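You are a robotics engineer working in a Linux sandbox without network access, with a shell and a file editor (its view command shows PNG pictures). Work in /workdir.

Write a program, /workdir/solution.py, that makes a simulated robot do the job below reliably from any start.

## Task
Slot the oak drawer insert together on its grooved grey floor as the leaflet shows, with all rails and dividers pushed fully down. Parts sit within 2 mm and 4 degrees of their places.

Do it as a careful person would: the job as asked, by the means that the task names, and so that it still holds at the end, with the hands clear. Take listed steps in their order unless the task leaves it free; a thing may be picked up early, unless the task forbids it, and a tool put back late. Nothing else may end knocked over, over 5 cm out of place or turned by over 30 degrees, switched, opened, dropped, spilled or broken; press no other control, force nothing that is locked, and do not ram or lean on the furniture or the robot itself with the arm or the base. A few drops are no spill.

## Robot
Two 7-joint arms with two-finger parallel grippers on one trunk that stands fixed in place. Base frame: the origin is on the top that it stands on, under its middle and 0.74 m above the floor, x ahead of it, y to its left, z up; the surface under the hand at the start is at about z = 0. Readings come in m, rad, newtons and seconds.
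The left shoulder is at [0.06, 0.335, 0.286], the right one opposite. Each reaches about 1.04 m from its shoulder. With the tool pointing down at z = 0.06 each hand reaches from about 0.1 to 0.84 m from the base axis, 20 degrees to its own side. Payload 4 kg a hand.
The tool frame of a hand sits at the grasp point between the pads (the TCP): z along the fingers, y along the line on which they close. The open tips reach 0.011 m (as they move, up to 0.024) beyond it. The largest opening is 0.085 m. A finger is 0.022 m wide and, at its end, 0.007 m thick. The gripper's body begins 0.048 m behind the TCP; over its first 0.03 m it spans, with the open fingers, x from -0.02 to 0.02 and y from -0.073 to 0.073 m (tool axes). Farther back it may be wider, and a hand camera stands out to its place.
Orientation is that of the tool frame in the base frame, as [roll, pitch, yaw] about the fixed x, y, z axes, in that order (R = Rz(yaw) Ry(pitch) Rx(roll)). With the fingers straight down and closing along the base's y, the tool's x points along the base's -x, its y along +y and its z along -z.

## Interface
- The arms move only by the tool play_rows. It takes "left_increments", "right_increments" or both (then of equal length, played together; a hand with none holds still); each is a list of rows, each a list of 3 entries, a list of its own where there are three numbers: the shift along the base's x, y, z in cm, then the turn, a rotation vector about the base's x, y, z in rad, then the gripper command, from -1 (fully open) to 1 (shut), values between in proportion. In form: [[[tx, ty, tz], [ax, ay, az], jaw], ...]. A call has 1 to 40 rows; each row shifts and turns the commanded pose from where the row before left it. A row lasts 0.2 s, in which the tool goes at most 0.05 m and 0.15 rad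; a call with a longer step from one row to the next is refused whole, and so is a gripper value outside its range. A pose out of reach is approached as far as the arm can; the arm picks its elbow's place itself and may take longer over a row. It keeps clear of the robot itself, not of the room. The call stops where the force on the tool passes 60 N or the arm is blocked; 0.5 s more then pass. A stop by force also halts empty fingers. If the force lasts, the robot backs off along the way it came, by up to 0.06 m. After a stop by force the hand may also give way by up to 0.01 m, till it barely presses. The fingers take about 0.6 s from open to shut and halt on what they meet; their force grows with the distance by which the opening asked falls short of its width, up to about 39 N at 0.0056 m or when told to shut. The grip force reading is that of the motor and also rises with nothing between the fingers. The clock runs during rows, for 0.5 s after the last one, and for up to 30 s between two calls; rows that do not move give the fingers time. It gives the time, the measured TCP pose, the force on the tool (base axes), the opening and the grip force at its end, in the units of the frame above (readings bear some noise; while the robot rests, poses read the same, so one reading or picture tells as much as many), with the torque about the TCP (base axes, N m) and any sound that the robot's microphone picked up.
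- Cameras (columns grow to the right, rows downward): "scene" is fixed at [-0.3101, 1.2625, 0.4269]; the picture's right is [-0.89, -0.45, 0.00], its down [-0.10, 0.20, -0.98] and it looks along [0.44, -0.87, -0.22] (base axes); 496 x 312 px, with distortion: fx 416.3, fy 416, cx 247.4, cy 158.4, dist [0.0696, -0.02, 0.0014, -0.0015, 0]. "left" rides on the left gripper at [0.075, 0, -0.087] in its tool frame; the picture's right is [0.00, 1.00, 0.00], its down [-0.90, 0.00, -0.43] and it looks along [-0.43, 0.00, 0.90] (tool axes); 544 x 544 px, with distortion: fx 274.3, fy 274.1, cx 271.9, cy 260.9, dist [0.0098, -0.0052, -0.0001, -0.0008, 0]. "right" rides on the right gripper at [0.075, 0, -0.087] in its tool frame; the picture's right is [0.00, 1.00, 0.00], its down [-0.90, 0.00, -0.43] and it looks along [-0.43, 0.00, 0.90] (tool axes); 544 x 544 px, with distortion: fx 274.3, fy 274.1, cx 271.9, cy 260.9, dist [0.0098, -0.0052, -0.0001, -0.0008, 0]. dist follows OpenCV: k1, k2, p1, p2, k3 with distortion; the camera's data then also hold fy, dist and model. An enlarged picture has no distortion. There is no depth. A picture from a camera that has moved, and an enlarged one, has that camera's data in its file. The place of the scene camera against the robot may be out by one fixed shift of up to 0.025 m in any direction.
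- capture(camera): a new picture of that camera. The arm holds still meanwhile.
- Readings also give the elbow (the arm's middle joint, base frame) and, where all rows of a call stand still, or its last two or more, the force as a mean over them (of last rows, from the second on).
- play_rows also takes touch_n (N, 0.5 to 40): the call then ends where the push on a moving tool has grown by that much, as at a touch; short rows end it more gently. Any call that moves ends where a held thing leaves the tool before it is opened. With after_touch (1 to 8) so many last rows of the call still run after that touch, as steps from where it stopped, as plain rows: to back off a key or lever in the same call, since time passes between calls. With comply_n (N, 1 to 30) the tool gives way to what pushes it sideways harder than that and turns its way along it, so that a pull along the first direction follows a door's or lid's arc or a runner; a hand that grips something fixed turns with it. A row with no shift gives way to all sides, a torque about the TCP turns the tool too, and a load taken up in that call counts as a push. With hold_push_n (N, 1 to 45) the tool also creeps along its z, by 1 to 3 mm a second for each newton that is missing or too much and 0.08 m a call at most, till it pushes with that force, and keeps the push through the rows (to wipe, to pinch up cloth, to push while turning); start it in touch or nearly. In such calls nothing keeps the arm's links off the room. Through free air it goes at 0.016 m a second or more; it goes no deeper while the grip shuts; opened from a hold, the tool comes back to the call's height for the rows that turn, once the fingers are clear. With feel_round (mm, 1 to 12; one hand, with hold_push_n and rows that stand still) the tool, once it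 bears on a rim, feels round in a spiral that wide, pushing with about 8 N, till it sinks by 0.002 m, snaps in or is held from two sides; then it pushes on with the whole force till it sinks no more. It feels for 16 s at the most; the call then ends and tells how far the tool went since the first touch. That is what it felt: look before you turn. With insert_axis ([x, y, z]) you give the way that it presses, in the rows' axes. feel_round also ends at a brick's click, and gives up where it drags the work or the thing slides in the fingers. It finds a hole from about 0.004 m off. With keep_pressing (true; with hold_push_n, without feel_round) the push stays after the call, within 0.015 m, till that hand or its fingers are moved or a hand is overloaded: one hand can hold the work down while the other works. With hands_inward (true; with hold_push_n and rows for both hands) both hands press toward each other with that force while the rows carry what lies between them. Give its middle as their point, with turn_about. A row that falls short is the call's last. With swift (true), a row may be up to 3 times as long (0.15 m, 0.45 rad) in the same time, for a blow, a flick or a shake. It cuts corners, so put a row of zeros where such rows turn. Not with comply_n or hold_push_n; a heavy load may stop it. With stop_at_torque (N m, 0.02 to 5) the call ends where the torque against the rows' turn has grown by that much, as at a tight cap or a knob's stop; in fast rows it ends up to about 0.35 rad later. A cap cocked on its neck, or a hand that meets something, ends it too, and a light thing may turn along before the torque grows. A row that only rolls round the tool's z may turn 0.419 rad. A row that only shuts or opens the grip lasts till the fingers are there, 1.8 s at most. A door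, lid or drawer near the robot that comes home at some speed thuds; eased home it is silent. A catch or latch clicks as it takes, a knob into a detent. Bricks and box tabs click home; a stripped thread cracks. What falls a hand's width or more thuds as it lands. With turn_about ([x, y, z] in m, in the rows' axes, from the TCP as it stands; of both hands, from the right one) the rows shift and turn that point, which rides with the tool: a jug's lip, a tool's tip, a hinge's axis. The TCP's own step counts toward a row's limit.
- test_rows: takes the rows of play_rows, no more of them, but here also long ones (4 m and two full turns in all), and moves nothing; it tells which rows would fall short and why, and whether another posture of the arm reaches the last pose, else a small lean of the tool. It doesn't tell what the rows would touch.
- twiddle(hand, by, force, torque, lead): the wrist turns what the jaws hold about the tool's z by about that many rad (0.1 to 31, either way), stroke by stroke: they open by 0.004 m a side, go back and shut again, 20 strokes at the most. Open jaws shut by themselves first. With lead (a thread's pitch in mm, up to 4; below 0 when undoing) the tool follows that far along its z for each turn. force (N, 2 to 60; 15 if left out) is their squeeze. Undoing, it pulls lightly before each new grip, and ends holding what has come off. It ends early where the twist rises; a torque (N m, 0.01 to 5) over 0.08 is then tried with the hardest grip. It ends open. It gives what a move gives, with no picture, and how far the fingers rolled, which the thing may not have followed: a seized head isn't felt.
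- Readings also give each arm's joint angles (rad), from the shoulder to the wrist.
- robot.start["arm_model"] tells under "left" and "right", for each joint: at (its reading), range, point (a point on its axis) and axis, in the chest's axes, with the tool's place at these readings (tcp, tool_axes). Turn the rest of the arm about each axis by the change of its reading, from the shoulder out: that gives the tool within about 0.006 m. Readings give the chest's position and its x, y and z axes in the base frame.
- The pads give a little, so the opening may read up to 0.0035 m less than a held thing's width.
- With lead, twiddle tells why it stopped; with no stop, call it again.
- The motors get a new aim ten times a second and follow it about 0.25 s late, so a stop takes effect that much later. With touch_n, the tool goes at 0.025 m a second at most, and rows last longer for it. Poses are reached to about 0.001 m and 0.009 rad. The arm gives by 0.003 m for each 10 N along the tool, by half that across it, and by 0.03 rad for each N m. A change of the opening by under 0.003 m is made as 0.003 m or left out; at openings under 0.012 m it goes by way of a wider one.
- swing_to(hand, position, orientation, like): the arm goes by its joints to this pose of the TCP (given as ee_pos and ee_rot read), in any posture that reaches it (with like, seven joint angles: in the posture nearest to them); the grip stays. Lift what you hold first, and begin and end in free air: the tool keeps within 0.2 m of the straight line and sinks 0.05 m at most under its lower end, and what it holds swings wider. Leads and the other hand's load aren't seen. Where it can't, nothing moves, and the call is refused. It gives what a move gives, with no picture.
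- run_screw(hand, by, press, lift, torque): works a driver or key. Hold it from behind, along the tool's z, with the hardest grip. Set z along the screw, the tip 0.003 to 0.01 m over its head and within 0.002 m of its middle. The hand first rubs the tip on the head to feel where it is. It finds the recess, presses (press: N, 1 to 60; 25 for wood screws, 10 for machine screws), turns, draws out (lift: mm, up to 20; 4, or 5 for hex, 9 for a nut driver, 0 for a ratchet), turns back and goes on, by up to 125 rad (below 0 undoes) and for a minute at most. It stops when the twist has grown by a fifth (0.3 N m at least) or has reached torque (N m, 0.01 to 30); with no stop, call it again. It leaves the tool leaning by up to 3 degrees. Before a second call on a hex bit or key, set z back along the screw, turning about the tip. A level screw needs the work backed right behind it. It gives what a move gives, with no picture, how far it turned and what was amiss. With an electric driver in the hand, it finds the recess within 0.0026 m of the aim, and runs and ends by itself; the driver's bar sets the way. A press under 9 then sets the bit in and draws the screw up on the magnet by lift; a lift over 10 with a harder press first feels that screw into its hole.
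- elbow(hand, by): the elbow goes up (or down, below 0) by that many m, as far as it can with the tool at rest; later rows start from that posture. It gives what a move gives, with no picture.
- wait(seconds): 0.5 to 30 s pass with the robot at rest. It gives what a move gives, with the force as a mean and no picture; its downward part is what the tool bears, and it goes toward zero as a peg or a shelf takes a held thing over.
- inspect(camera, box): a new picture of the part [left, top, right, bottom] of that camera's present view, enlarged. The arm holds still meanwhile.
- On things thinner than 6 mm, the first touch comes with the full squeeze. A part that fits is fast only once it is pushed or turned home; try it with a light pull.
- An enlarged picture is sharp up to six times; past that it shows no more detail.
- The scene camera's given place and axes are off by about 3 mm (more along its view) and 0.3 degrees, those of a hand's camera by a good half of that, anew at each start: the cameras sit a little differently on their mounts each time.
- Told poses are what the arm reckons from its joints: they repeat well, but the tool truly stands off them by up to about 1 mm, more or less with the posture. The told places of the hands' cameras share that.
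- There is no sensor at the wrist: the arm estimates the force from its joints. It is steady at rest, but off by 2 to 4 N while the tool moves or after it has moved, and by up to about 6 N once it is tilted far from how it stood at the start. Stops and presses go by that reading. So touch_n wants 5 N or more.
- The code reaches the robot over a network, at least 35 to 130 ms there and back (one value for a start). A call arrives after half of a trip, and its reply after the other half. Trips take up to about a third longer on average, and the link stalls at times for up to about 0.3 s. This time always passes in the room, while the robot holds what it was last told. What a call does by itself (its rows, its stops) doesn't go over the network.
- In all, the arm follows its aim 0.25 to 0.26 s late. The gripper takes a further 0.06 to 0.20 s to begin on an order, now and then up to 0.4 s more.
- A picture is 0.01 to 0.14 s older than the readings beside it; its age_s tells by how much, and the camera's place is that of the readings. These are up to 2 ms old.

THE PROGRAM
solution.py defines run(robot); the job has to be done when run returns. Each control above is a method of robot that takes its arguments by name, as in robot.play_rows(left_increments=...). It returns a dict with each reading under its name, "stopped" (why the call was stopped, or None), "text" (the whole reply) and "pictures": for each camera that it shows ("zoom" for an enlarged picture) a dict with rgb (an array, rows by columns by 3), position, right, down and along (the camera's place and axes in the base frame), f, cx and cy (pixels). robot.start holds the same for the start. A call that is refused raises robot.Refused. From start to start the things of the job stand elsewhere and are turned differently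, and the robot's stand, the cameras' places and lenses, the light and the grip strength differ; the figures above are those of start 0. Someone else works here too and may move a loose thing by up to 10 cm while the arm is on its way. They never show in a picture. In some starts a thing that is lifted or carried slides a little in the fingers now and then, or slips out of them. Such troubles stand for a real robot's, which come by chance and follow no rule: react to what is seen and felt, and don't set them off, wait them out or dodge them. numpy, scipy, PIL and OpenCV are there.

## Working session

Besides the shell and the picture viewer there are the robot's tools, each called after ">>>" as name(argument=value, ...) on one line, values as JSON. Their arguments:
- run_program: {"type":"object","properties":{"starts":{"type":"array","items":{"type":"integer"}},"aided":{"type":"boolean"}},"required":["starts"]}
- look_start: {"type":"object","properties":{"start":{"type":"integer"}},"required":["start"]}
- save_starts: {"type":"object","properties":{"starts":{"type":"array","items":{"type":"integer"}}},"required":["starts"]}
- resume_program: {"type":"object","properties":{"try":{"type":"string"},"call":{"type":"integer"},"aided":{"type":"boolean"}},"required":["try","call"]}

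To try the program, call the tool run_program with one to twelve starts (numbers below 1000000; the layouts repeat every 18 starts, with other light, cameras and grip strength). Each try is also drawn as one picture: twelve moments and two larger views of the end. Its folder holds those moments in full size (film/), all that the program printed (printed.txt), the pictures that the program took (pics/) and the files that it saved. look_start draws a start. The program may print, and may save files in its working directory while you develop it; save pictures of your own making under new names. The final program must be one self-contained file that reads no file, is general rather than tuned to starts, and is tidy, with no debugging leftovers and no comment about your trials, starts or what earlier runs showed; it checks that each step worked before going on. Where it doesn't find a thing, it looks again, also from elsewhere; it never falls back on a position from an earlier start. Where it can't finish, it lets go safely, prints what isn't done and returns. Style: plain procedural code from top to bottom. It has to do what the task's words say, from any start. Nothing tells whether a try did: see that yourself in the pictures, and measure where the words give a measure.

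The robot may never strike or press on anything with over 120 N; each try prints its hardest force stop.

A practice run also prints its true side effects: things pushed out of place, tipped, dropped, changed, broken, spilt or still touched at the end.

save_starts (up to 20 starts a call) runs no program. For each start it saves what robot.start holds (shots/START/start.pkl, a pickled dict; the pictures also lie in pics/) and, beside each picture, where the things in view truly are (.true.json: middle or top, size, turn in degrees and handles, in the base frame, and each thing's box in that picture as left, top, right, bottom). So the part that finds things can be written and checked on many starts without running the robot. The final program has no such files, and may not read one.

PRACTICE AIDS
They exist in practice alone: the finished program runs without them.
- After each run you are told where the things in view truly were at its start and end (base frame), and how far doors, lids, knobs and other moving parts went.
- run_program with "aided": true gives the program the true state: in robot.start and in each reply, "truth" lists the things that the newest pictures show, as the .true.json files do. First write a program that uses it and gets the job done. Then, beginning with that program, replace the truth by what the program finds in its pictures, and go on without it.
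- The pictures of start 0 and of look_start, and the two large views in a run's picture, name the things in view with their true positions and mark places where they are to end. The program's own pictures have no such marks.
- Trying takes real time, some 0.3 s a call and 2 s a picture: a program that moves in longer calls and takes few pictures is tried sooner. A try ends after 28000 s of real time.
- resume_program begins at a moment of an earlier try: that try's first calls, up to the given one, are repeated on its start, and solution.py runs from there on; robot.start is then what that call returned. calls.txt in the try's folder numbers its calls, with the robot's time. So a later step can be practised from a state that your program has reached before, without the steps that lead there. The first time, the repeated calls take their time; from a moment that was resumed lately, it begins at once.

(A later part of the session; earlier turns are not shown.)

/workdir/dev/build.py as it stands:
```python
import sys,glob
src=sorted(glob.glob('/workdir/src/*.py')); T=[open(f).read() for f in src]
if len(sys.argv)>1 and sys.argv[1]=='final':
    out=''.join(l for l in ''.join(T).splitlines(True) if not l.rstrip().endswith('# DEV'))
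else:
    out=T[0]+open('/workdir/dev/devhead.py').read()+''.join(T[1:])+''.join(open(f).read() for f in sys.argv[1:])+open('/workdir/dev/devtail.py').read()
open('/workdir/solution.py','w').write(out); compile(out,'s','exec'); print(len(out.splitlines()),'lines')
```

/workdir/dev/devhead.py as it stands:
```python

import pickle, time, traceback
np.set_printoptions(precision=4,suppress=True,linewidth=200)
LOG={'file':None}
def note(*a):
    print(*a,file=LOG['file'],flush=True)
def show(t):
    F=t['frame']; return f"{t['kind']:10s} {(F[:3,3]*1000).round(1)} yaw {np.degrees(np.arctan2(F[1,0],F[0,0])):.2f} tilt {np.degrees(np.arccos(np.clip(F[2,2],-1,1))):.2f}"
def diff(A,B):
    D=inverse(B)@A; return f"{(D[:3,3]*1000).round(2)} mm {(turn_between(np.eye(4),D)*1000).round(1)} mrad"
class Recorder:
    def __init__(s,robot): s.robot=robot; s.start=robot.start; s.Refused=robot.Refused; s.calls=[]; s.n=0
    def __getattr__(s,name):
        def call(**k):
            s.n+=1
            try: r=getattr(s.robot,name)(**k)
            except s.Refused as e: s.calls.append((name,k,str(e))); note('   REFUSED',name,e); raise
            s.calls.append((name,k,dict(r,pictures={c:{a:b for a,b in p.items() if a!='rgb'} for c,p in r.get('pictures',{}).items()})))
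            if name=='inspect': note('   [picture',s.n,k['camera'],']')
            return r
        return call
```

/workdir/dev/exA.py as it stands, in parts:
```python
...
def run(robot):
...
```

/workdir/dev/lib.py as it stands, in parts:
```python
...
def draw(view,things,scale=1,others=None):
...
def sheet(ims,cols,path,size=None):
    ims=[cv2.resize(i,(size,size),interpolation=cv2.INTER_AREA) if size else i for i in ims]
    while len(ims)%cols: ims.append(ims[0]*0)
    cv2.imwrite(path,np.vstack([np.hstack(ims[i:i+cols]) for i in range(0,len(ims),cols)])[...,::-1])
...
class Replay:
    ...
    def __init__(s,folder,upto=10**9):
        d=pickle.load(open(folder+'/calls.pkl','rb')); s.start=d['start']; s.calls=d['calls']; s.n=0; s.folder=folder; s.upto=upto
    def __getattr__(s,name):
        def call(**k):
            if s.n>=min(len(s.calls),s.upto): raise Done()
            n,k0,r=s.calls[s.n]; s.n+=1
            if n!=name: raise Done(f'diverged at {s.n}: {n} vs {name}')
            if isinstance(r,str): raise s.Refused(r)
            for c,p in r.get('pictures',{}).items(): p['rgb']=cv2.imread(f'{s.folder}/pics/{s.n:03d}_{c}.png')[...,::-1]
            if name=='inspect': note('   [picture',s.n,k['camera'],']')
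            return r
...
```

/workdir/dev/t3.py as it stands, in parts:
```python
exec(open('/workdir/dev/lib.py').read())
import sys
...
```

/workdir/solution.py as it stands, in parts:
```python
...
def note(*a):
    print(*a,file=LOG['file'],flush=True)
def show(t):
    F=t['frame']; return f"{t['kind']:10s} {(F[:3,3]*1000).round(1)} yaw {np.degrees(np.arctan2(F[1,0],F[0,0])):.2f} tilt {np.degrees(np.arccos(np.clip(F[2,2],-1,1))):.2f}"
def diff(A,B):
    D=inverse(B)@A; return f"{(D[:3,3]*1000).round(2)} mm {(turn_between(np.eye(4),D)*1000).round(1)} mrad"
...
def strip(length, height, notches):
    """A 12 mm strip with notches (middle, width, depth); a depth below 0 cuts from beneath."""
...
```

```bash
cd /workdir; grep -v -E "travel|picture|placed" runs/009_start6/log.txt | tail -n +16 | cut -c1-230 | sed 's/  */ /g; s/the commanded pose.*//; s/the force on the tool changed by as much as was asked/TOUCH/' | head -150
```

```text
===== cross rail [ 506.1 -145.6 33.8] yaw -0.79 tilt 0.21 right 0.5550937199524689 0.009200259676574656
hover: part moved [-0.12 0.19 -0.18] mm [-0.3 0.3 -0.1] mrad for hand [-0.89 -0.01 -0.11] mm [ 1.5 1.5 -0.6] mrad (np.float64(0.9175317490557153), np.float64(0.5466406542785724))
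at grasp [-0.21 0.42 -0.04] mm [ 0.6 4.2 -5.5] mrad [0.7 0.2 0.2]
closed 0.012 34.5 [ 0.3 -0.3 0. ] [ 0.78 -0.3 -0.14] mm [-1.5 4.2 -4.4] mrad
in hand [ 0.63 0.17 -0.74] mm [ 0. 0.6 -0.6] mrad [0.87 0.36] floor [0.35 0.23 0.17] mm [ 0.6 -1.8 0.2] mrad [0.95 1.27] off [ 1.52 0.86 78.61] mm [-0.3 0. -6.8] mrad
above [ 0.07 0.29 -0.21] mm [-2.5 -0. -2.2] mrad [ 0.8 -1.1 -1.7]
in hand [ 0.32 -0.52 -1.12] mm [ 0.2 5.5 -0.2] mrad [0.89 0.35] floor [0.05 0.39 0.55] mm [ 0.6 -0.8 0.1] mrad [0.95 0.61] off [-0.09 -0.77 9.33] mm [-1.3 4.9 2.6] mrad
above [-0.21 0.57 -0.43] mm [-1.3 -4.9 -2.6] mrad [ 0.4 -0.5 -1.4]
 stopped right stopped in row 5 (right hand): TOUCH; 
touch [0.25 0.05 0.97] mm [-0.3 2.1 4.4] mrad [0.6 0.3 0.3] [-0.16 -0.17 0.14]
press [0.31 0.12 0.97] mm [-0.3 4.1 4.4] mrad [-1.5 -1. 8.6] [-0.29 0. 0.05]
press [0.31 0.12 0.97] mm [-1.3 5.1 4.4] mrad [-2.8 -2.5 14.1] [-0.28 -0.09 0.12]
eased [0.31 0.12 1.07] mm [-1.4 5.1 6.4] mrad [-1.1 -0.6 6.5]
===== cross rail [ 505.2 -195.6 33.7] yaw 179.20 tilt 0.14 right 0.5392650358881016 0.009211377177194124
hover: part moved [-0.36 -0.09 -0.03] mm [ 0.3 -0.6 0.1] mrad for hand [ 0.37 -0.46 -0.19] mm [-1.8 -1.4 -0.4] mrad (np.float64(0.9251277378682096), np.float64(0.5464357253480547))
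at grasp [-0.25 -0.15 -0.03] mm [-6.4 -0.8 -4.4] mrad [ 0.8 -0.1 2. ]
closed 0.012 34.9 [ 0.9 -0.4 2.2] [-0.15 -0.15 0.07] mm [-6.4 1.2 -4.4] mrad
in hand [-0.36 -0.01 -0.11] mm [ 0.1 -0.3 0. ] mrad [0.92 0.34] floor [0.21 0.31 0.34] mm [ 0.1 -0.7 -0.6] mrad [0.96 1.3 ] off [-0.76 0.43 78.69] mm [ 1.6 2.8 -8.4] mrad
above [0.31 0.78 0.01] mm [-1.4 -0.2 -0.6] mrad [ 0.6 -1. -0.6]
in hand [-0.12 0.27 -0.49] mm [ 0.3 -0.9 -0.4] mrad [0.89 0.34] floor [-0.02 0.45 0.58] mm [-0.1 -0.8 -0.3] mrad [0.95 1.07] off [-0.22 0.86 9.37] mm [ 1.7 -1. -0.2] mrad
above [ 0.28 -0.52 -0.17] mm [-1.7 -1. 0.2] mrad [ 0.6 -0.9 -1. ]
touch [ 0.11 -0.11 1.13] mm [-1.7 -1. 0.2] mrad [ 0.7 -0.6 3.9] [0.06 0.11 0.27]
press [ 0.03 -0.04 1.13] mm [ 0.3 -1. 0.2] mrad [-0.8 -3.1 9.9] [-0.01 0.14 0.26]
press [0.09 0.03 1.23] mm [ 0.3 -1. 0.2] mrad [-2. -5.3 15. ] [ 0.26 -0.12 0.29]
eased [ 0.11 -0.11 1.23] mm [-1.7 1. 0.2] mrad [-0.2 -1.9 9.7]
===== cross rail [ 504.5 -245.6 33.5] yaw 179.21 tilt 0.09 right 0.5168878716738766 -0.003897898169779264
hover: part moved [-0.18 -0.01 -0.08] mm [-0.1 -0.3 0.1] mrad for hand [ 0.23 -0.17 0.05] mm [-0.4 -1.4 -0.1] mrad (np.float64(0.9216596019896277), np.float64(0.5468840948978877))
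 stopped right stopped in row 1 (right hand): TOUCH; 
at grasp [ 0.66 -1.94 -9.06] mm [-0.5 4.5 5.1] mrad [ 0.3 -0.1 2.9]
closed 0.012 35.1 [ 0. -0.3 1.1] [-0.43 -1.23 -8.86] mm [-0.5 4.5 5.1] mrad
in hand [0.87 0.87 0. ] mm [-0. -1.8 1.8] mrad [0.51 0.34] floor [-0.09 0.22 -0.13] mm [ 1.2 1.4 -0.9] mrad [0.97 0.69] off [ 1.16 0.37 79.97] mm [ 0.3 -2.5 3.6] mrad
above [ 0.33 0.72 -2.57] mm [ 1.7 -4.5 -3.6] mrad [-1. -3.1 6.1]
in hand [ 1.23 0.99 -1.03] mm [-0.1 -2.9 2.9] mrad [0.54 0.34] floor [-0.08 0.04 0.28] mm [-0.7 -0.5 -1.1] mrad [0.94 0.48] off [ 0.33 0.75 10.89] mm [ 0.2 -7.6 4.9] mrad
above [-0.54 -0.21 0.92] mm [-1.2 3.4 3.1] mrad [-0.2 -2.3 4.5]
 stopped right stopped in row 2 (right hand): TOUCH; 
touch [-0.79 -0.24 -8.88] mm [-1. 2.4 4.1] mrad [0.7 0.1 1.2] [-0.01 0.12 0.07]
press [ 0.13 -0.24 -8.98] mm [-0. 3.4 3.1] mrad [-0.7 -2.4 6.2] [ 0.15 -0.04 0. ]
press [ 0.13 -0.24 -8.98] mm [-0. 4.4 3.1] mrad [-1.1 -4. 12.9] [-0.24 0.27 0.02]
eased [ 0.13 -0.24 -8.88] mm [-0. 3.4 3.1] mrad [-0.7 -1.7 5.6]
===== long rail [404. 478.5 31.9] yaw 2.07 tilt 0.04 left 0.28228414374185407 0.005421091222896211
hover: part moved [ 0.15 0.1 -0.05] mm [-0. 0.3 0.5] mrad for hand [ 0.38 -0.95 -0.58] mm [-1. 0.4 0.1] mrad (np.float64(0.9014817187999241), np.float64(0.5836870424845113))
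at grasp [ 0.32 -0.02 0.25] mm [-0.1 -3.9 -0.4] mrad [-0.7 1.2 1.1]
closed 0.012 34.7 [-0.1 1.6 1.3] [ 0.22 -0.03 0.15] mm [-0.1 -4.9 -0.4] mrad
in hand [-0.93 -1.17 -0.52] mm [ 0. -1.2 2.3] mrad [0.78 0.32] floor [ 0.47 -1.26 0.35] mm [-0.9 0.1 -5.4] mrad [0.82 0.75] off [-1.41 -0.1 77.64] mm [ 0.4 -1.2 7.5] mrad
above [ 0.39 -0.04 -0.24] mm [-2.5 0.8 -2.5] mrad [ 0.1 1.5 -1.3]
in hand [-0.63 -0.92 -0.81] mm [-0. -2.7 1.5] mrad [0.82 0.32] floor [ 0.45 -1.2 0.54] mm [-0.6 -0. -6. ] mrad [0.83 0.73] off [-0.09 0.2 50.74] mm [ 2.1 -0.5 2.2] mrad
above [ 0.12 0.03 -0.14] mm [-2.1 -0.5 -2.2] mrad [-0.1 1.1 -1.7]
touch [-0.02 0.02 1.16] mm [ 4. -0.5 6.8] mrad [0.9 0.4 0.8] [0.03 0.5 0.09]
press [-0.08 -0.06 1.16] mm [4. 0.5 4.8] mrad [ 0.1 2.1 10.2] [0.03 0.46 0.06]
press [-0.07 -0.2 1.26] mm [5. 4.5 4.8] mrad [-0.9 3.5 17.6] [-0.02 0.44 0.06]
eased [-0.15 -0.13 1.26] mm [5. 4.5 4.8] mrad [0.2 1.7 7.9]
===== long rail [402.2 528.5 32. ] yaw 2.07 tilt 0.15 left 0.2716144467972107 0.01799999999999999
hover: part moved [ 0.15 0.04 -0.08] mm [-0. 0.2 0.1] mrad for hand [ 0.45 -1.05 -0.49] mm [-1.6 0.8 -0. ] mrad (np.float64(0.8490901151515912), np.float64(0.5636779022879387))
at grasp [-0.19 -0.3 0.48] mm [ 2.6 -2.4 -2.4] mrad [0.1 1.3 1.2]
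closed 0.012 35.3 [0.2 1.4 0.9] [-0.09 -0.2 0.58] mm [ 2.6 -2.4 -2.4] mrad
in hand [ 0.38 -1.35 -1.08] mm [ 0.1 -1.5 1.4] mrad [0.71 0.32] floor [ 0.7 -1.43 0.33] mm [ 0.5 0.6 -5. ] mrad [0.75 0.71] off [ 0.01 -0.09 77.48] mm [ 2.2 -9. 4.1] mrad
above [-0.17 0.14 -0.38] mm [-5.2 0. 2.9] mrad [ 0.4 1.2 -1.9]
in hand [ 0.74 -1.22 -1.79] mm [ 0.2 -4.4 1.7] mrad [0.77 0.32] floor [ 0.81 -1.48 0.09] mm [ 0.2 0.4 -5.6] mrad [0.76 0.66] off [ 0.43 0.47 50.9 ] mm [ 5.5 -2.7 -2. ] mrad
above [-0.23 0.32 -0. ] mm [3.7 5.4 2. ] mrad [-0.2 1.9 -2.2]
 stopped left stopped in row 19 (left hand): TOUCH; 
touch [-0.5 0.15 -0.3 ] mm [ 3.7 0.3 -7. ] mrad [-1.2 1.1 0.5] [-0.3 -0.17 0.06]
press [-0.43 0.23 -0.2 ] mm [ 3.7 0.3 -7. ] mrad [-1.8 2. 7.7] [-0.09 0.05 0.02]
press [-0.5 0.15 -0.2 ] mm [ 1.7 0.3 -7. ] mrad [-2.8 3.2 15.7] [-0.04 0.16 0.02]
eased [-0.43 0.23 -0.2 ] mm [ 3.7 0.3 -7. ] mrad [-1.4 1.7 5.3]
===== long rail [405.8 428.5 31.8] yaw 2.09 tilt 0.13 left 0.2632887385339604 0.009140934492367041
hover: part moved [ 0.12 0.03 -0.02] mm [-0.1 -0.2 -0.5] mrad for hand [ 0.52 -0.12 -0.41] mm [-0.5 -1.7 -1.1] mrad (np.float64(0.9064163844410548), np.float64(0.588423892603069))
at grasp [-0.79 0.55 0.23] mm [0.6 5.6 4.4] mrad [ 0.1 0.3 -0.5]
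closed 0.012 35.3 [ 0.5 0. -0.4] [-0.89 0.74 0.23] mm [0.6 7.6 2.4] mrad
in hand [ 0.94 0.08 -1.76] mm [0. 1.1 0.2] mrad [0.67 0.31] floor [ 0.58 -0.24 0.56] mm [-0.2 -0.1 -5.6] mrad [0.72 0.53] off [-0.86 0.4 76.16] mm [0.8 6.3 3.9] mrad
above [0.1 0.25 0.63] mm [1.8 3.7 3.1] mrad [ 0.3 1. -0.6]
in hand [ 0.58 0.13 -2.5 ] mm [0.1 3.7 1. ] mrad [0.79 0.34] floor [ 0.28 -0.1 0.7 ] mm [-0.1 0.1 -5.8] mrad [0.73 0.49] off [ 0.14 -0.29 49.49] mm [ 1.7 -1.2 -2. ] mrad
above [ 0.18 -0.65 -0.98] mm [0.5 0.2 2. ] mrad [ 0.2 0.7 -1. ]
 stopped left stopped in row 19 (left hand): TOUCH; 
touch [ 0.04 -0.66 -0.78] mm [-3.5 1.2 -3. ] mrad [ 0.2 -0.4 -0.2] [ 0.09 -0.03 0.2 ]
press [ 0.04 -0.66 -0.78] mm [-3.5 0.2 -1. ] mrad [-0.4 2.3 10.2] [0.12 0.22 0.1 ]
press [ 0.04 -0.66 -0.68] mm [-4.5 -1.8 -3. ] mrad [-1.4 4. 17.6] [0.04 0.11 0.09]
eased [-0.04 -0.6 -0.68] mm [-3.5 -0.8 -1. ] mrad [-0.2 1.5 4.6]
===== long rail [407.7 378.6 31.7] yaw 2.10 tilt 0.14 left 0.09559328326582639 0.01800000000000002
hover: part moved [ 0.11 -0.18 -0. ] mm [-0. 0.2 -0.3] mrad for hand [ 0.51 -0.22 -0.1 ] mm [-0.5 -2. -1.7] mrad (np.float64(0.8788511929767), np.float64(0.5891487170162184))
at grasp [-0.34 -0.2 0.35] mm [-1.2 0.7 -4.2] mrad [ 0.4 0.4 -0.6]
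closed 0.012 35.0 [ 0.5 0.1 -0.5] [-0.54 -0.1 0.35] mm [-1.2 0.7 -4.2] mrad
in hand [ 0.34 -0.33 0.35] mm [-0. -2.5 0.1] mrad [0.74 0.32] floor [ 0.24 -0.54 -0.03] mm [-0.1 -0.2 -4.6] mrad [0.67 0.38] off [ 0.04 0.53 79.26] mm [-1.6 0.9 -6.1] mrad
above [ 0.28 0.8 -0.16] mm [-1.6 -0.8 -2.9] mrad [ 0.2 -0.1 -1.5]
in hand [ 0.78 -0.2 0.38] mm [-0.1 -3.9 0.1] mrad [0.8 0.33] floor [-0.22 -0.64 -0.13] mm [ 0.1 -0.2 -3. ] mrad [0.71 0.34] off [ 1.03 -0.59 51.29] mm [-1.8 -0.5 1.3] mrad
above [-0.49 -0.42 -0.09] mm [-1.8 -0.5 0.7] mrad [-0.2 -0.2 -1.4]
 stopped left stopped in row 12 (left hand): TOUCH; 
touch [ -0.56 -0.43 -21.89] mm [-1.8 1.5 0.7] mrad [-0.3 1.7 -0.3] [-0.18 0.13 0.09]
press [ -0.14 -0.39 -21.39] mm [-0.8 1.5 0.7] mrad [-1.7 2.8 4.5] [-0.18 0.16 0.09]
press [ 0.36 -0.14 -15.59] mm [-1.8 3.5 0.7] mrad [-2.5 3.1 -1.8] [-0.28 -0.05 0.2 ]
eased [ -0.35 -0.34 -19.29] mm [-1.8 5.5 0.7] mrad [-1.9 2.6 -2.5]
===== divider [ 511.8 -302.7 31.9] yaw 81.13 tilt 0.26 right 0.43622749743164835 0.004111081336310829
hover: part moved [ 0.71 0.42 -0.11] mm [-0.1 0. -6.8] mrad for hand [ 1.16 0.93 -0.36] mm [ 1. -2. -7.1] mrad (np.float64(0.8023118881344511), np.float64(0.1772837916439406))
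at grasp [-0.02 -0.5 0.33] mm [-1.5 -0.3 1.8] mrad [ 1.2 -0.8 0. ]
closed 0.012 34.5 [ 1.3 -0.8 0.3] [-0.02 -0.5 0.13] mm [-1.5 -0.3 1.8] mrad
in hand [-0.01 -0.2 0.3 ] mm [0. 2.4 0.4] mrad [0.83 0.13] floor [ 0.38 -0. 0.62] mm [ 0.3 -1.7 -4.7] mrad [0.88 0.45] off [ 0.77 -0.64 79.17] mm [-0.2 -3. 10.1] mrad
above [-0.26 0.56 0.13] mm [ 1.8 -6. -3.1] mrad [ 1.1 -0.2 -0.1]
in hand [0.15 0.17 0.24] mm [-0. 4.5 0.8] mrad [0.83 0.14] floor [ 0.5 -0. 0.11] mm [ 0.3 -0.2 -3.7] mrad [0.78 0.22] off [-0.34 -0.23 51.21] mm [3.3 8.2 2.5] mrad
above [ 0.12 -0.78 -0.31] mm [3.2 0.8 6.5] mrad [ 0.4 -0.6 0.4]
 stopped right stopped in row 19 (right hand): TOUCH; 
touch [ 0.03 -0.58 -0.21] mm [-5.9 2.8 -0.4] mrad [ 1.1 -1. 1.2] [0.1 0.26 0.18]
press [ 0.1 -0.5 -0.21] mm [-3.9 2.8 -0.5] mrad [ 1. -1.7 6. ] [0. 0.35 0.2 ]
press [ 0.31 -0.56 -0.11] mm [-3.9 4.8 -0.4] mrad [-0.9 -3.6 15.6] [-0.07 0.46 0.19]
eased [ 0.46 -0.54 -0.11] mm [-3.9 4.8 -0.4] mrad [ 0.2 -1.6 6.1]
===== divider [ 418.4 -322.4 32.3] yaw 109.32 tilt 0.29 right 0.3180540215810511 0.012999999999999966
hover: part moved [-0.01 0.2 -0.03] mm [-0. 0.1 -0.6] mrad for hand [ 0.76 0.78 -0.15] mm [ 1.1 -0.3 -0.5] mrad (np.float64(0.9367526268010524), np.float64(0.17331858629851615))
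at grasp [0.57 0.19 0.7 ] mm [2.6 1.3 4. ] mrad [-0.3 0. 0.7]
closed 0.012 34.8 [-0.1 -0.3 0.8] [ 0.29 -0.23 0.5 ] mm [2.6 1.3 4. ] mrad
in hand [-0.95 1.33 0.22] mm [-0. 0.7 0.6] mrad [0.88 0.13] floor [ 0.37 -1.13 0.61] mm [ 0. -0.8 -6.1] mrad [0.75 0.86] off [-0.36 0.53 78.86] mm [ 4.5 -1.3 4.7] mrad
above [ 0.38 0.63 -0.36] mm [0.7 0.7 4.3] mrad [ 1.1 -0.1 0.5]
in hand [-0.82 0.74 0.03] mm [-0. 1.6 1.6] mrad [0.84 0.13] floor [-0.16 -1.14 0.25] mm [-0.5 -0.2 -2.9] mrad [0.77 0.71] off [-0.06 -0.31 51.45] mm [-1.2 1.1 -6.6] mrad
above [-0.15 0. -0.65] mm [ 1.2 1.1 -2.4] mrad [ 1.1 -0.6 -0.1]
 stopped right stopped in row 19 (right hand): TOUCH; 
touch [-0.48 0.69 -0.15] mm [ 1.2 1.1 -2.4] mrad [ 0. -0.7 0.6] [0.09 0.01 0.13]
press [-0.42 0.76 -0.05] mm [ 3.2 4.1 -2.4] mrad [-1.3 -2.3 6. ] [0.12 0.03 0.15]
press [-0.28 0.77 -0.05] mm [ 3.2 6.1 -2.4] mrad [-2.7 -3.9 11.3] [0.11 0.04 0.15]
eased [-0.2 0.71 -0.05] mm [ 1.2 6.1 -0.4] mrad [-1. -1.8 4.2]
===== divider [ 210.6 -125.6 22.5] yaw 163.85 tilt 0.44 right 0.05919392764586995 0.013000000000000024
hover: part moved [-0.22 0.65 -0.03] mm [-0.1 0. 2.4] mrad for hand [ 0.29 -0.02 0.67] mm [-0.6 -0.5 0.6] mrad (np.float64(0.9537405703299987), np.float64(0.17317034872412432))
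at grasp [ 0.06 -0.58 -0.05] mm [ 2.2 2.6 -0.3] mrad [ 0.9 -0.1 -1. ]
closed 0.012 35.2 [ 0.9 -0.2 -1. ] [-0.04 -0.55 -0.15] mm [ 2.2 2.6 -0.3] mrad
in hand [-0.4 -0.11 -0.67] mm [ 0. -1.1 0. ] mrad [0.81 0.14] floor [ 0.31 -1.48 0.52] mm [-0.2 0.6 -6.2] mrad [0.79 0.61] off [ 0.44 0.26 78.88] mm [-0.8 3.7 9.1] mrad
above [-0.58 0.54 0.72] mm [ 2. -4.3 2.9] mrad [0.8 0.1 0.6]
in hand [ 0.08 -0.02 -0.46] mm [ 0. -2.4 0.4] mrad [0.81 0.12] floor [ 0.31 -1.48 0.64] mm [-0. 1.8 -3.4] mrad [0.82 0.55] off [ 1.22 0.69 50.34] mm [-3.2 -5.4 -5.2] mrad
above [ 0.52 -0.67 -0.14] mm [-5. 2.6 3.2] mrad [ 1.7 -0.3 0. ]
 stopped right stopped in row 10 (right hand): TOUCH; 
touch [ 0.54 -0.05 -29.44] mm [-5. 2.6 -5.8] mrad [ 0.2 -1.3 0.4] [-0.04 0.15 0.19]
press [ 0.85 -0.31 -29.44] mm [-4. 0.6 -4.8] mrad [-0.5 -2.7 5.3] [-0.17 0.17 0.18]
press [ 0.77 -0.25 -29.34] mm [-2. 2.6 -4.8] mrad [-2. -5.4 11.9] [-0.07 0.09 0.18]
eased [ 0.85 -0.31 -29.24] mm [-4. -0.4 -4.8] mrad [-0.5 -2.8 3.9]
===== divider [ 271.5 -201.8 22.8] yaw 81.77 tilt 0.28 right 0.04696564832731909 0.006550631366056537
hover: part moved [-0.16 0.44 -0.01] mm [-0.1 -0.1 1.5] mrad for hand [0.49 0.07 0.23] mm [ 0.3 -3.5 1.3] mrad (np.float64(0.9161560522425124), np.float64(0.1731184960466664))
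at grasp [-0.64 -0.86 0.29] mm [5. 4.9 0.5] mrad [0.5 0.3 0.6]
closed 0.012 34.6 [ 0.4 -0.1 0.9] [ 0.15 -0.27 0.09] mm [3. 4.9 0.6] mrad
in hand [-1.77 0.04 0.31] mm [0. 0.8 0.3] mrad [0.73 0.12] floor [0.61 0. 0.05] mm [ 1. -1.1 -3. ] mrad [0.86 0.41] off [-0.6 -0.71 81.09] mm [1.9 1.8 0.8] mrad
above [-1.35 -1.1 0.11] mm [-0.3 -1.8 0.2] mrad [ 1.3 0.1 -1.2]
in hand [-1.48 -0.08 0.27] mm [0. 3.3 0.2] mrad [0.88 0.12] floor [0.47 0. 0.42] mm [ 0.2 -0.8 -3.9] mrad [0.87 0.33] off [-1.05 0.74 50.47] mm [-0.6 3.6 0.7] mrad
above [ 0.65 0.31 -0.06] mm [-0.6 -3.6 -0.7] mrad [ 0. 0.3 -0.1]
touch [-0.05 0.12 -0.26] mm [-0.6 7.4 -0.7] mrad [ 1.5 -0.2 6.1] [-0.11 -0.11 0.23]
press [-0.12 0.18 -0.16] mm [-0.6 7.4 -0.7] mrad [ 1.2 -2.1 11.6] [-0.21 0.03 0.23]
press [-0.06 0.26 -0.16] mm [-0.6 5.4 1.3] mrad [ 1. -3.4 17.1] [-0.22 0.01 0.2 ]
eased [-0.06 0.26 -0.16] mm [-0.6 5.4 1.3] mrad [ 2. -1. 10.6]
cpu 31.983888244999996
```

View /workdir/runs/009_start6/film.png

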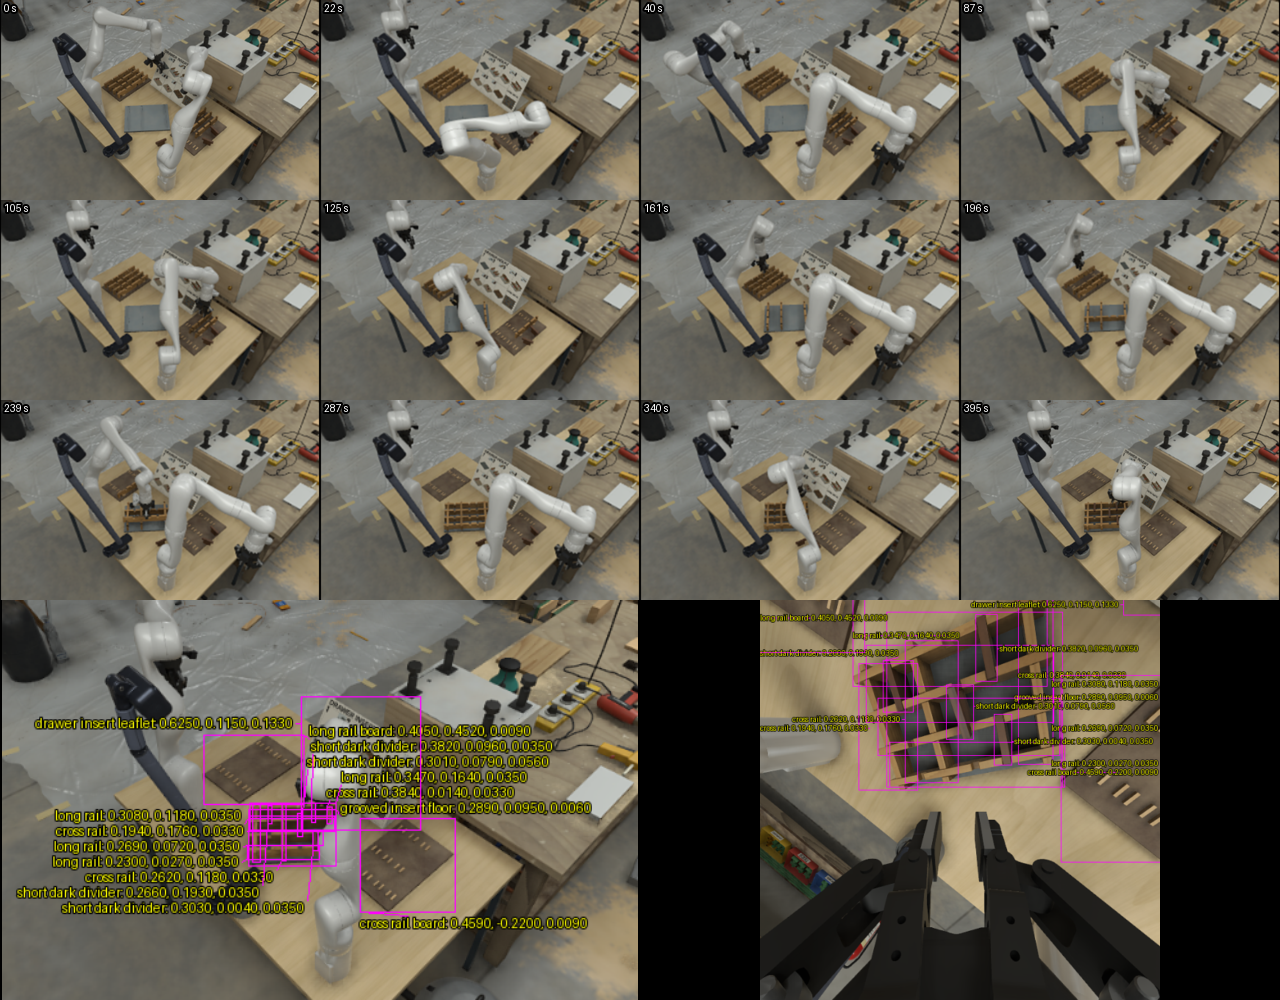

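```bash
cd /workdir
grep -E "=====|stopped|touch|none|at grasp|closed|route" runs/009_start3/log.txt | cut -c1-170 | sed 's/  */ /g; s/the commanded pose.*//; s/the force on the tool changed by as much as was asked/TOUCH/'; grep -h travel runs/009_start*/log.txt | awk '{print $0}' | sed 's/  */ /g' | sort -k7,7 | python3 -c "
import sys,re
L=[(float(re.findall(r'\] (\S+) (\S+) \[',l)[0][0]),l.strip()) for l in sys.stdin]; L.sort(); [print(l) for _,l in L[-6:]]"
```

```text
===== cross rail [ 437. -170.5 33.5] yaw 4.78 tilt 0.21 right 0.4359314785800422 0.009236730679270154
at grasp [ 0.58 -0.09 0.23] mm [-0. 0.1 5.9] mrad [-0.5 0. -1. ]
closed 0.0122 23.2 [-0.5 -0.3 -0.9] [ 0.59 -0.19 0.13] mm [-0. 0.1 5.9] mrad
touch [ 0.3 -0.02 1.12] mm [-1.6 -1.5 -4.5] mrad [-1.5 3.4 5.4] [-0.45 -0.06 0. ]
===== cross rail [ 441.2 -220.2 33.6] yaw 4.79 tilt 0.11 right 0.4081651786784194 0.009108232158879908
at grasp [ 0.52 -0.34 -0.32] mm [ 2.5 -2.8 5.3] mrad [-0.2 0.5 1.6]
closed 0.0122 22.3 [0. 0.1 1.8] [ 0.4 -0.15 -0.12] mm [ 0.5 -2.8 5.3] mrad
touch [0.19 0.34 1.15] mm [ 3. -2. -1.9] mrad [0.5 2.3 3.8] [-0.04 0.01 0.02]
===== cross rail [ 445.4 -270. 33.5] yaw -175.23 tilt 0.19 right 0.3959578314022968 0.005558463245676019
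at grasp [ 0.19 0.57 -0.32] mm [1.7 7.2 2.2] mrad [1. 2.3 1.3]
closed 0.0122 22.8 [0.7 2.1 1.4] [ 0.19 0.57 -0.12] mm [1.7 7.2 2.2] mrad
 stopped right stopped in row 5 (right hand): TOUCH; 
touch [-0.15 0.25 1.3 ] mm [ 0.6 -3.3 -3.3] mrad [ 0.3 -0.5 0.4] [ 0.18 0.01 -0.01]
===== long rail [425.1 521.1 32.3] yaw -0.04 tilt 0.05 left 0.39880221910792724 0.002572939743332704
at grasp [-0.26 -0.13 0.24] mm [ 0.4 -5.9 -1.9] mrad [-0.5 -2. 2.4]
closed 0.0122 22.3 [-0.4 -3.5 0.4] [-0.06 -0.23 0.14] mm [-4.8 2.1 -1.9] mrad
 stopped left stopped in row 18 (left hand): TOUCH; 
touch [ 0.33 0.04 -0.37] mm [ 2.3 -0.5 0.8] mrad [ 0.7 -0.4 1.3] [0.21 0.16 0.18]
===== long rail [425.1 421. 32.2] yaw -0.05 tilt 0.22 left 0.33831586794733937 0.00898670584701765
at grasp [-0.29 -0.45 0.45] mm [ 1.1 3.1 -2.6] mrad [ 0.3 -0.4 2. ]
closed 0.0122 23.1 [-0.1 -1.6 1.8] [-0.29 -0.15 0.25] mm [-0.9 3.1 -0.6] mrad
 stopped left stopped in row 19 (left hand): TOUCH; 
touch [ 0.73 -0.94 0.53] mm [-2.7 -0.9 -4.4] mrad [-1.4 -0.2 2.5] [ 0.01 -0.23 0.04]
===== long rail [425.1 471.1 32.3] yaw -0.04 tilt 0.05 left 0.38844255189992694 0.01800000000000003
at grasp [0.35 0.02 0.53] mm [ 4.6 -1.3 1.2] mrad [ 0. -0.4 1.3]
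closed 0.0122 22.3 [ 0.4 -3.3 0.5] [0.35 0.12 0.53] mm [ 4.6 -1.3 1.2] mrad
touch [ 0.88 -0.13 0.63] mm [-1.3 0.5 -3.2] mrad [-2.6 -0.4 3.9] [ 0.12 -0.24 0. ]
===== long rail [347.8 348.6 32.2] yaw -4.68 tilt 0.07 left 0.18173210462417266 0.017889556911106923
at grasp [-0.49 -0.1 -0.02] mm [0.7 4.1 3. ] mrad [-0.1 -2.6 2.1]
closed 0.0122 22.5 [-0.3 -2. 2.7] [-0.69 -0.08 0.18] mm [0.7 2.1 3. ] mrad
 stopped left stopped in row 19 (left hand): TOUCH; 
touch [ 0.52 0.43 -0.12] mm [1.3 2.6 1.1] mrad [-0.6 0.3 1.6] [ 0.17 -0.13 0.23]
===== divider [ 453.3 -341.5 32.3] yaw 81.59 tilt 0.06 right 0.39188151245102165 0.012999999999999862
at grasp [-0.2 0.22 -0.14] mm [2.1 6.8 2.3] mrad [-1.2 1.2 0.8]
closed 0.0122 23.0 [-0.3 1.3 1. ] [ 0.48 -0.69 -0.04] mm [2.1 6.8 2.3] mrad
 stopped right stopped in row 17 (right hand): TOUCH; 
touch [ 0.25 0.15 -10.84] mm [ 0.2 0.7 -1.9] mrad [-0.5 1.1 0.8] [-0.13 -0.03 -0.03]
===== divider [198.6 16.8 23.1] yaw 122.31 tilt 0.22 right 0.33018659663069483 0.012999999999999907
at grasp [-0.27 -0.08 0.69] mm [ 1.7 -0.1 -3.6] mrad [-0.9 2.3 0.7]
closed 0.0122 23.1 [-0.8 2.5 0.9] [-0.27 -0.08 0.59] mm [ 0.7 -0.1 -3.6] mrad
 stopped right stopped in row 16 (right hand): TOUCH; 
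touch [ -0.02 0.04 -11.63] mm [-4.7 -2.3 6.5] mrad [ 0. -2. 1.3] [0.17 0.03 0.02]
===== divider [208.4 -83.5 23. ] yaw -135.82 tilt 0.48 right 0.15256749934698846 0.013000000000000024
at grasp [-0.44 0.41 -0.18] mm [ 1.4 -3.8 -1.5] mrad [-0.9 0.3 1. ]
closed 0.0122 22.8 [-1.1 0.6 0.5] [0.76 0.32 0.02] mm [ 1.4 5.2 -0.5] mrad
 stopped right stopped in row 18 (right hand): TOUCH; 
touch [ 0.34 0.27 -0.54] mm [ 0.9 4.5 -4.6] mrad [0.5 0.3 1. ] [-0.18 -0.03 0.03]
none for divider
travel left [0.404 0.4784 0.1284] 0.0017 0.003 [ 0.346 0.6 1.103 2.035 -0.679 0.93 -2.054]
travel left [0.4745 0.122 0.1413] 0.0017 0.004 [ 0.164 0.592 -0.45 1.681 0.3 0.939 0.836]
travel right [ 0.437 -0.1704 0.132 ] 0.0017 0.004 [ 1.038 0.593 0.935 1.915 -0.586 0.935 0.269]
travel right [ 0.4521 -0.3502 0.3993] 0.0017 0.003 [ 0.253 0.375 0.771 1.225 -0.435 1.892 -0.777]
travel left [0.4527 0.4588 0.3879] 0.0018 0.003 [-0.075 0.384 0.496 1.166 -0.232 1.817 -0.684]
travel left [0.4527 0.4588 0.3879] 0.0018 0.003 [-0.316 0.368 0.101 1.161 -0.115 1.791 -0.808]
```

```bash
cd /workdir; ls runs/009_start6/pics | head -12 | tr '\n' ' '; grep picture runs/009_start6/log.txt | head -16 | tr -d '\n'; echo
cat > dev/t4.py <<'E'
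exec(open('/workdir/dev/lib.py').read()); exec(open('/workdir/dev/exA.py').read())
LOG['file']=open('/tmp/log.txt','w')
R=Replay('/workdir/runs/009_start6')
pics=sorted(glob.glob('/workdir/runs/009_start6/pics/*_zoom.png')); print(len(pics))
ims=[]; ofit=fit
def fit(views,things,others=(),reaches=(4,3,2,1.5,1,1),slack=None,mounts=None):
    ofit(views,things,others,reaches,slack,mounts)
    if len(views)==1 and len(reaches)==8: ims.append(draw(views[0],things,2))
try: run(R)
except Done as e: print(e)
print(len(ims)); sheet([ims[i][:800,144:944] for i in (1,7,9,19)],2,'/tmp/m.png')
E
python3 - <<'E'
p='/workdir/dev/lib.py'; s=open(p).read()
s=s.replace("s.folder=folder;","s.folder=folder; s.pics=sorted(glob.glob(folder+'/pics/*_zoom.png'));")
s=s.replace("cv2.imread(f'{s.folder}/pics/{s.n:03d}_{c}.png')","cv2.imread(s.pics.pop(0))")
open(p,'w').write(s)
E
python3 dev/t4.py
```

```text
000_left.json 000_left.png 000_right.json 000_right.png 000_scene.json 000_scene.png 006_zoom.json 006_zoom.png 009_zoom.json 009_zoom.png 011_zoom.json 011_zoom.png    [picture 5 right ]   [picture 7 right ]   [picture 9 right ]   [picture 11 right ]   [picture 13 right ]   [picture 15 right ]   [picture 18 left ]   [picture 20 left ]   [picture 22 left ]   [picture 24 left ]   [picture 26 left ]   [picture 28 left ]   [picture 31 right ]   [picture 37 right ]   [picture 39 right ]   [picture 48 right ]
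46
22
```

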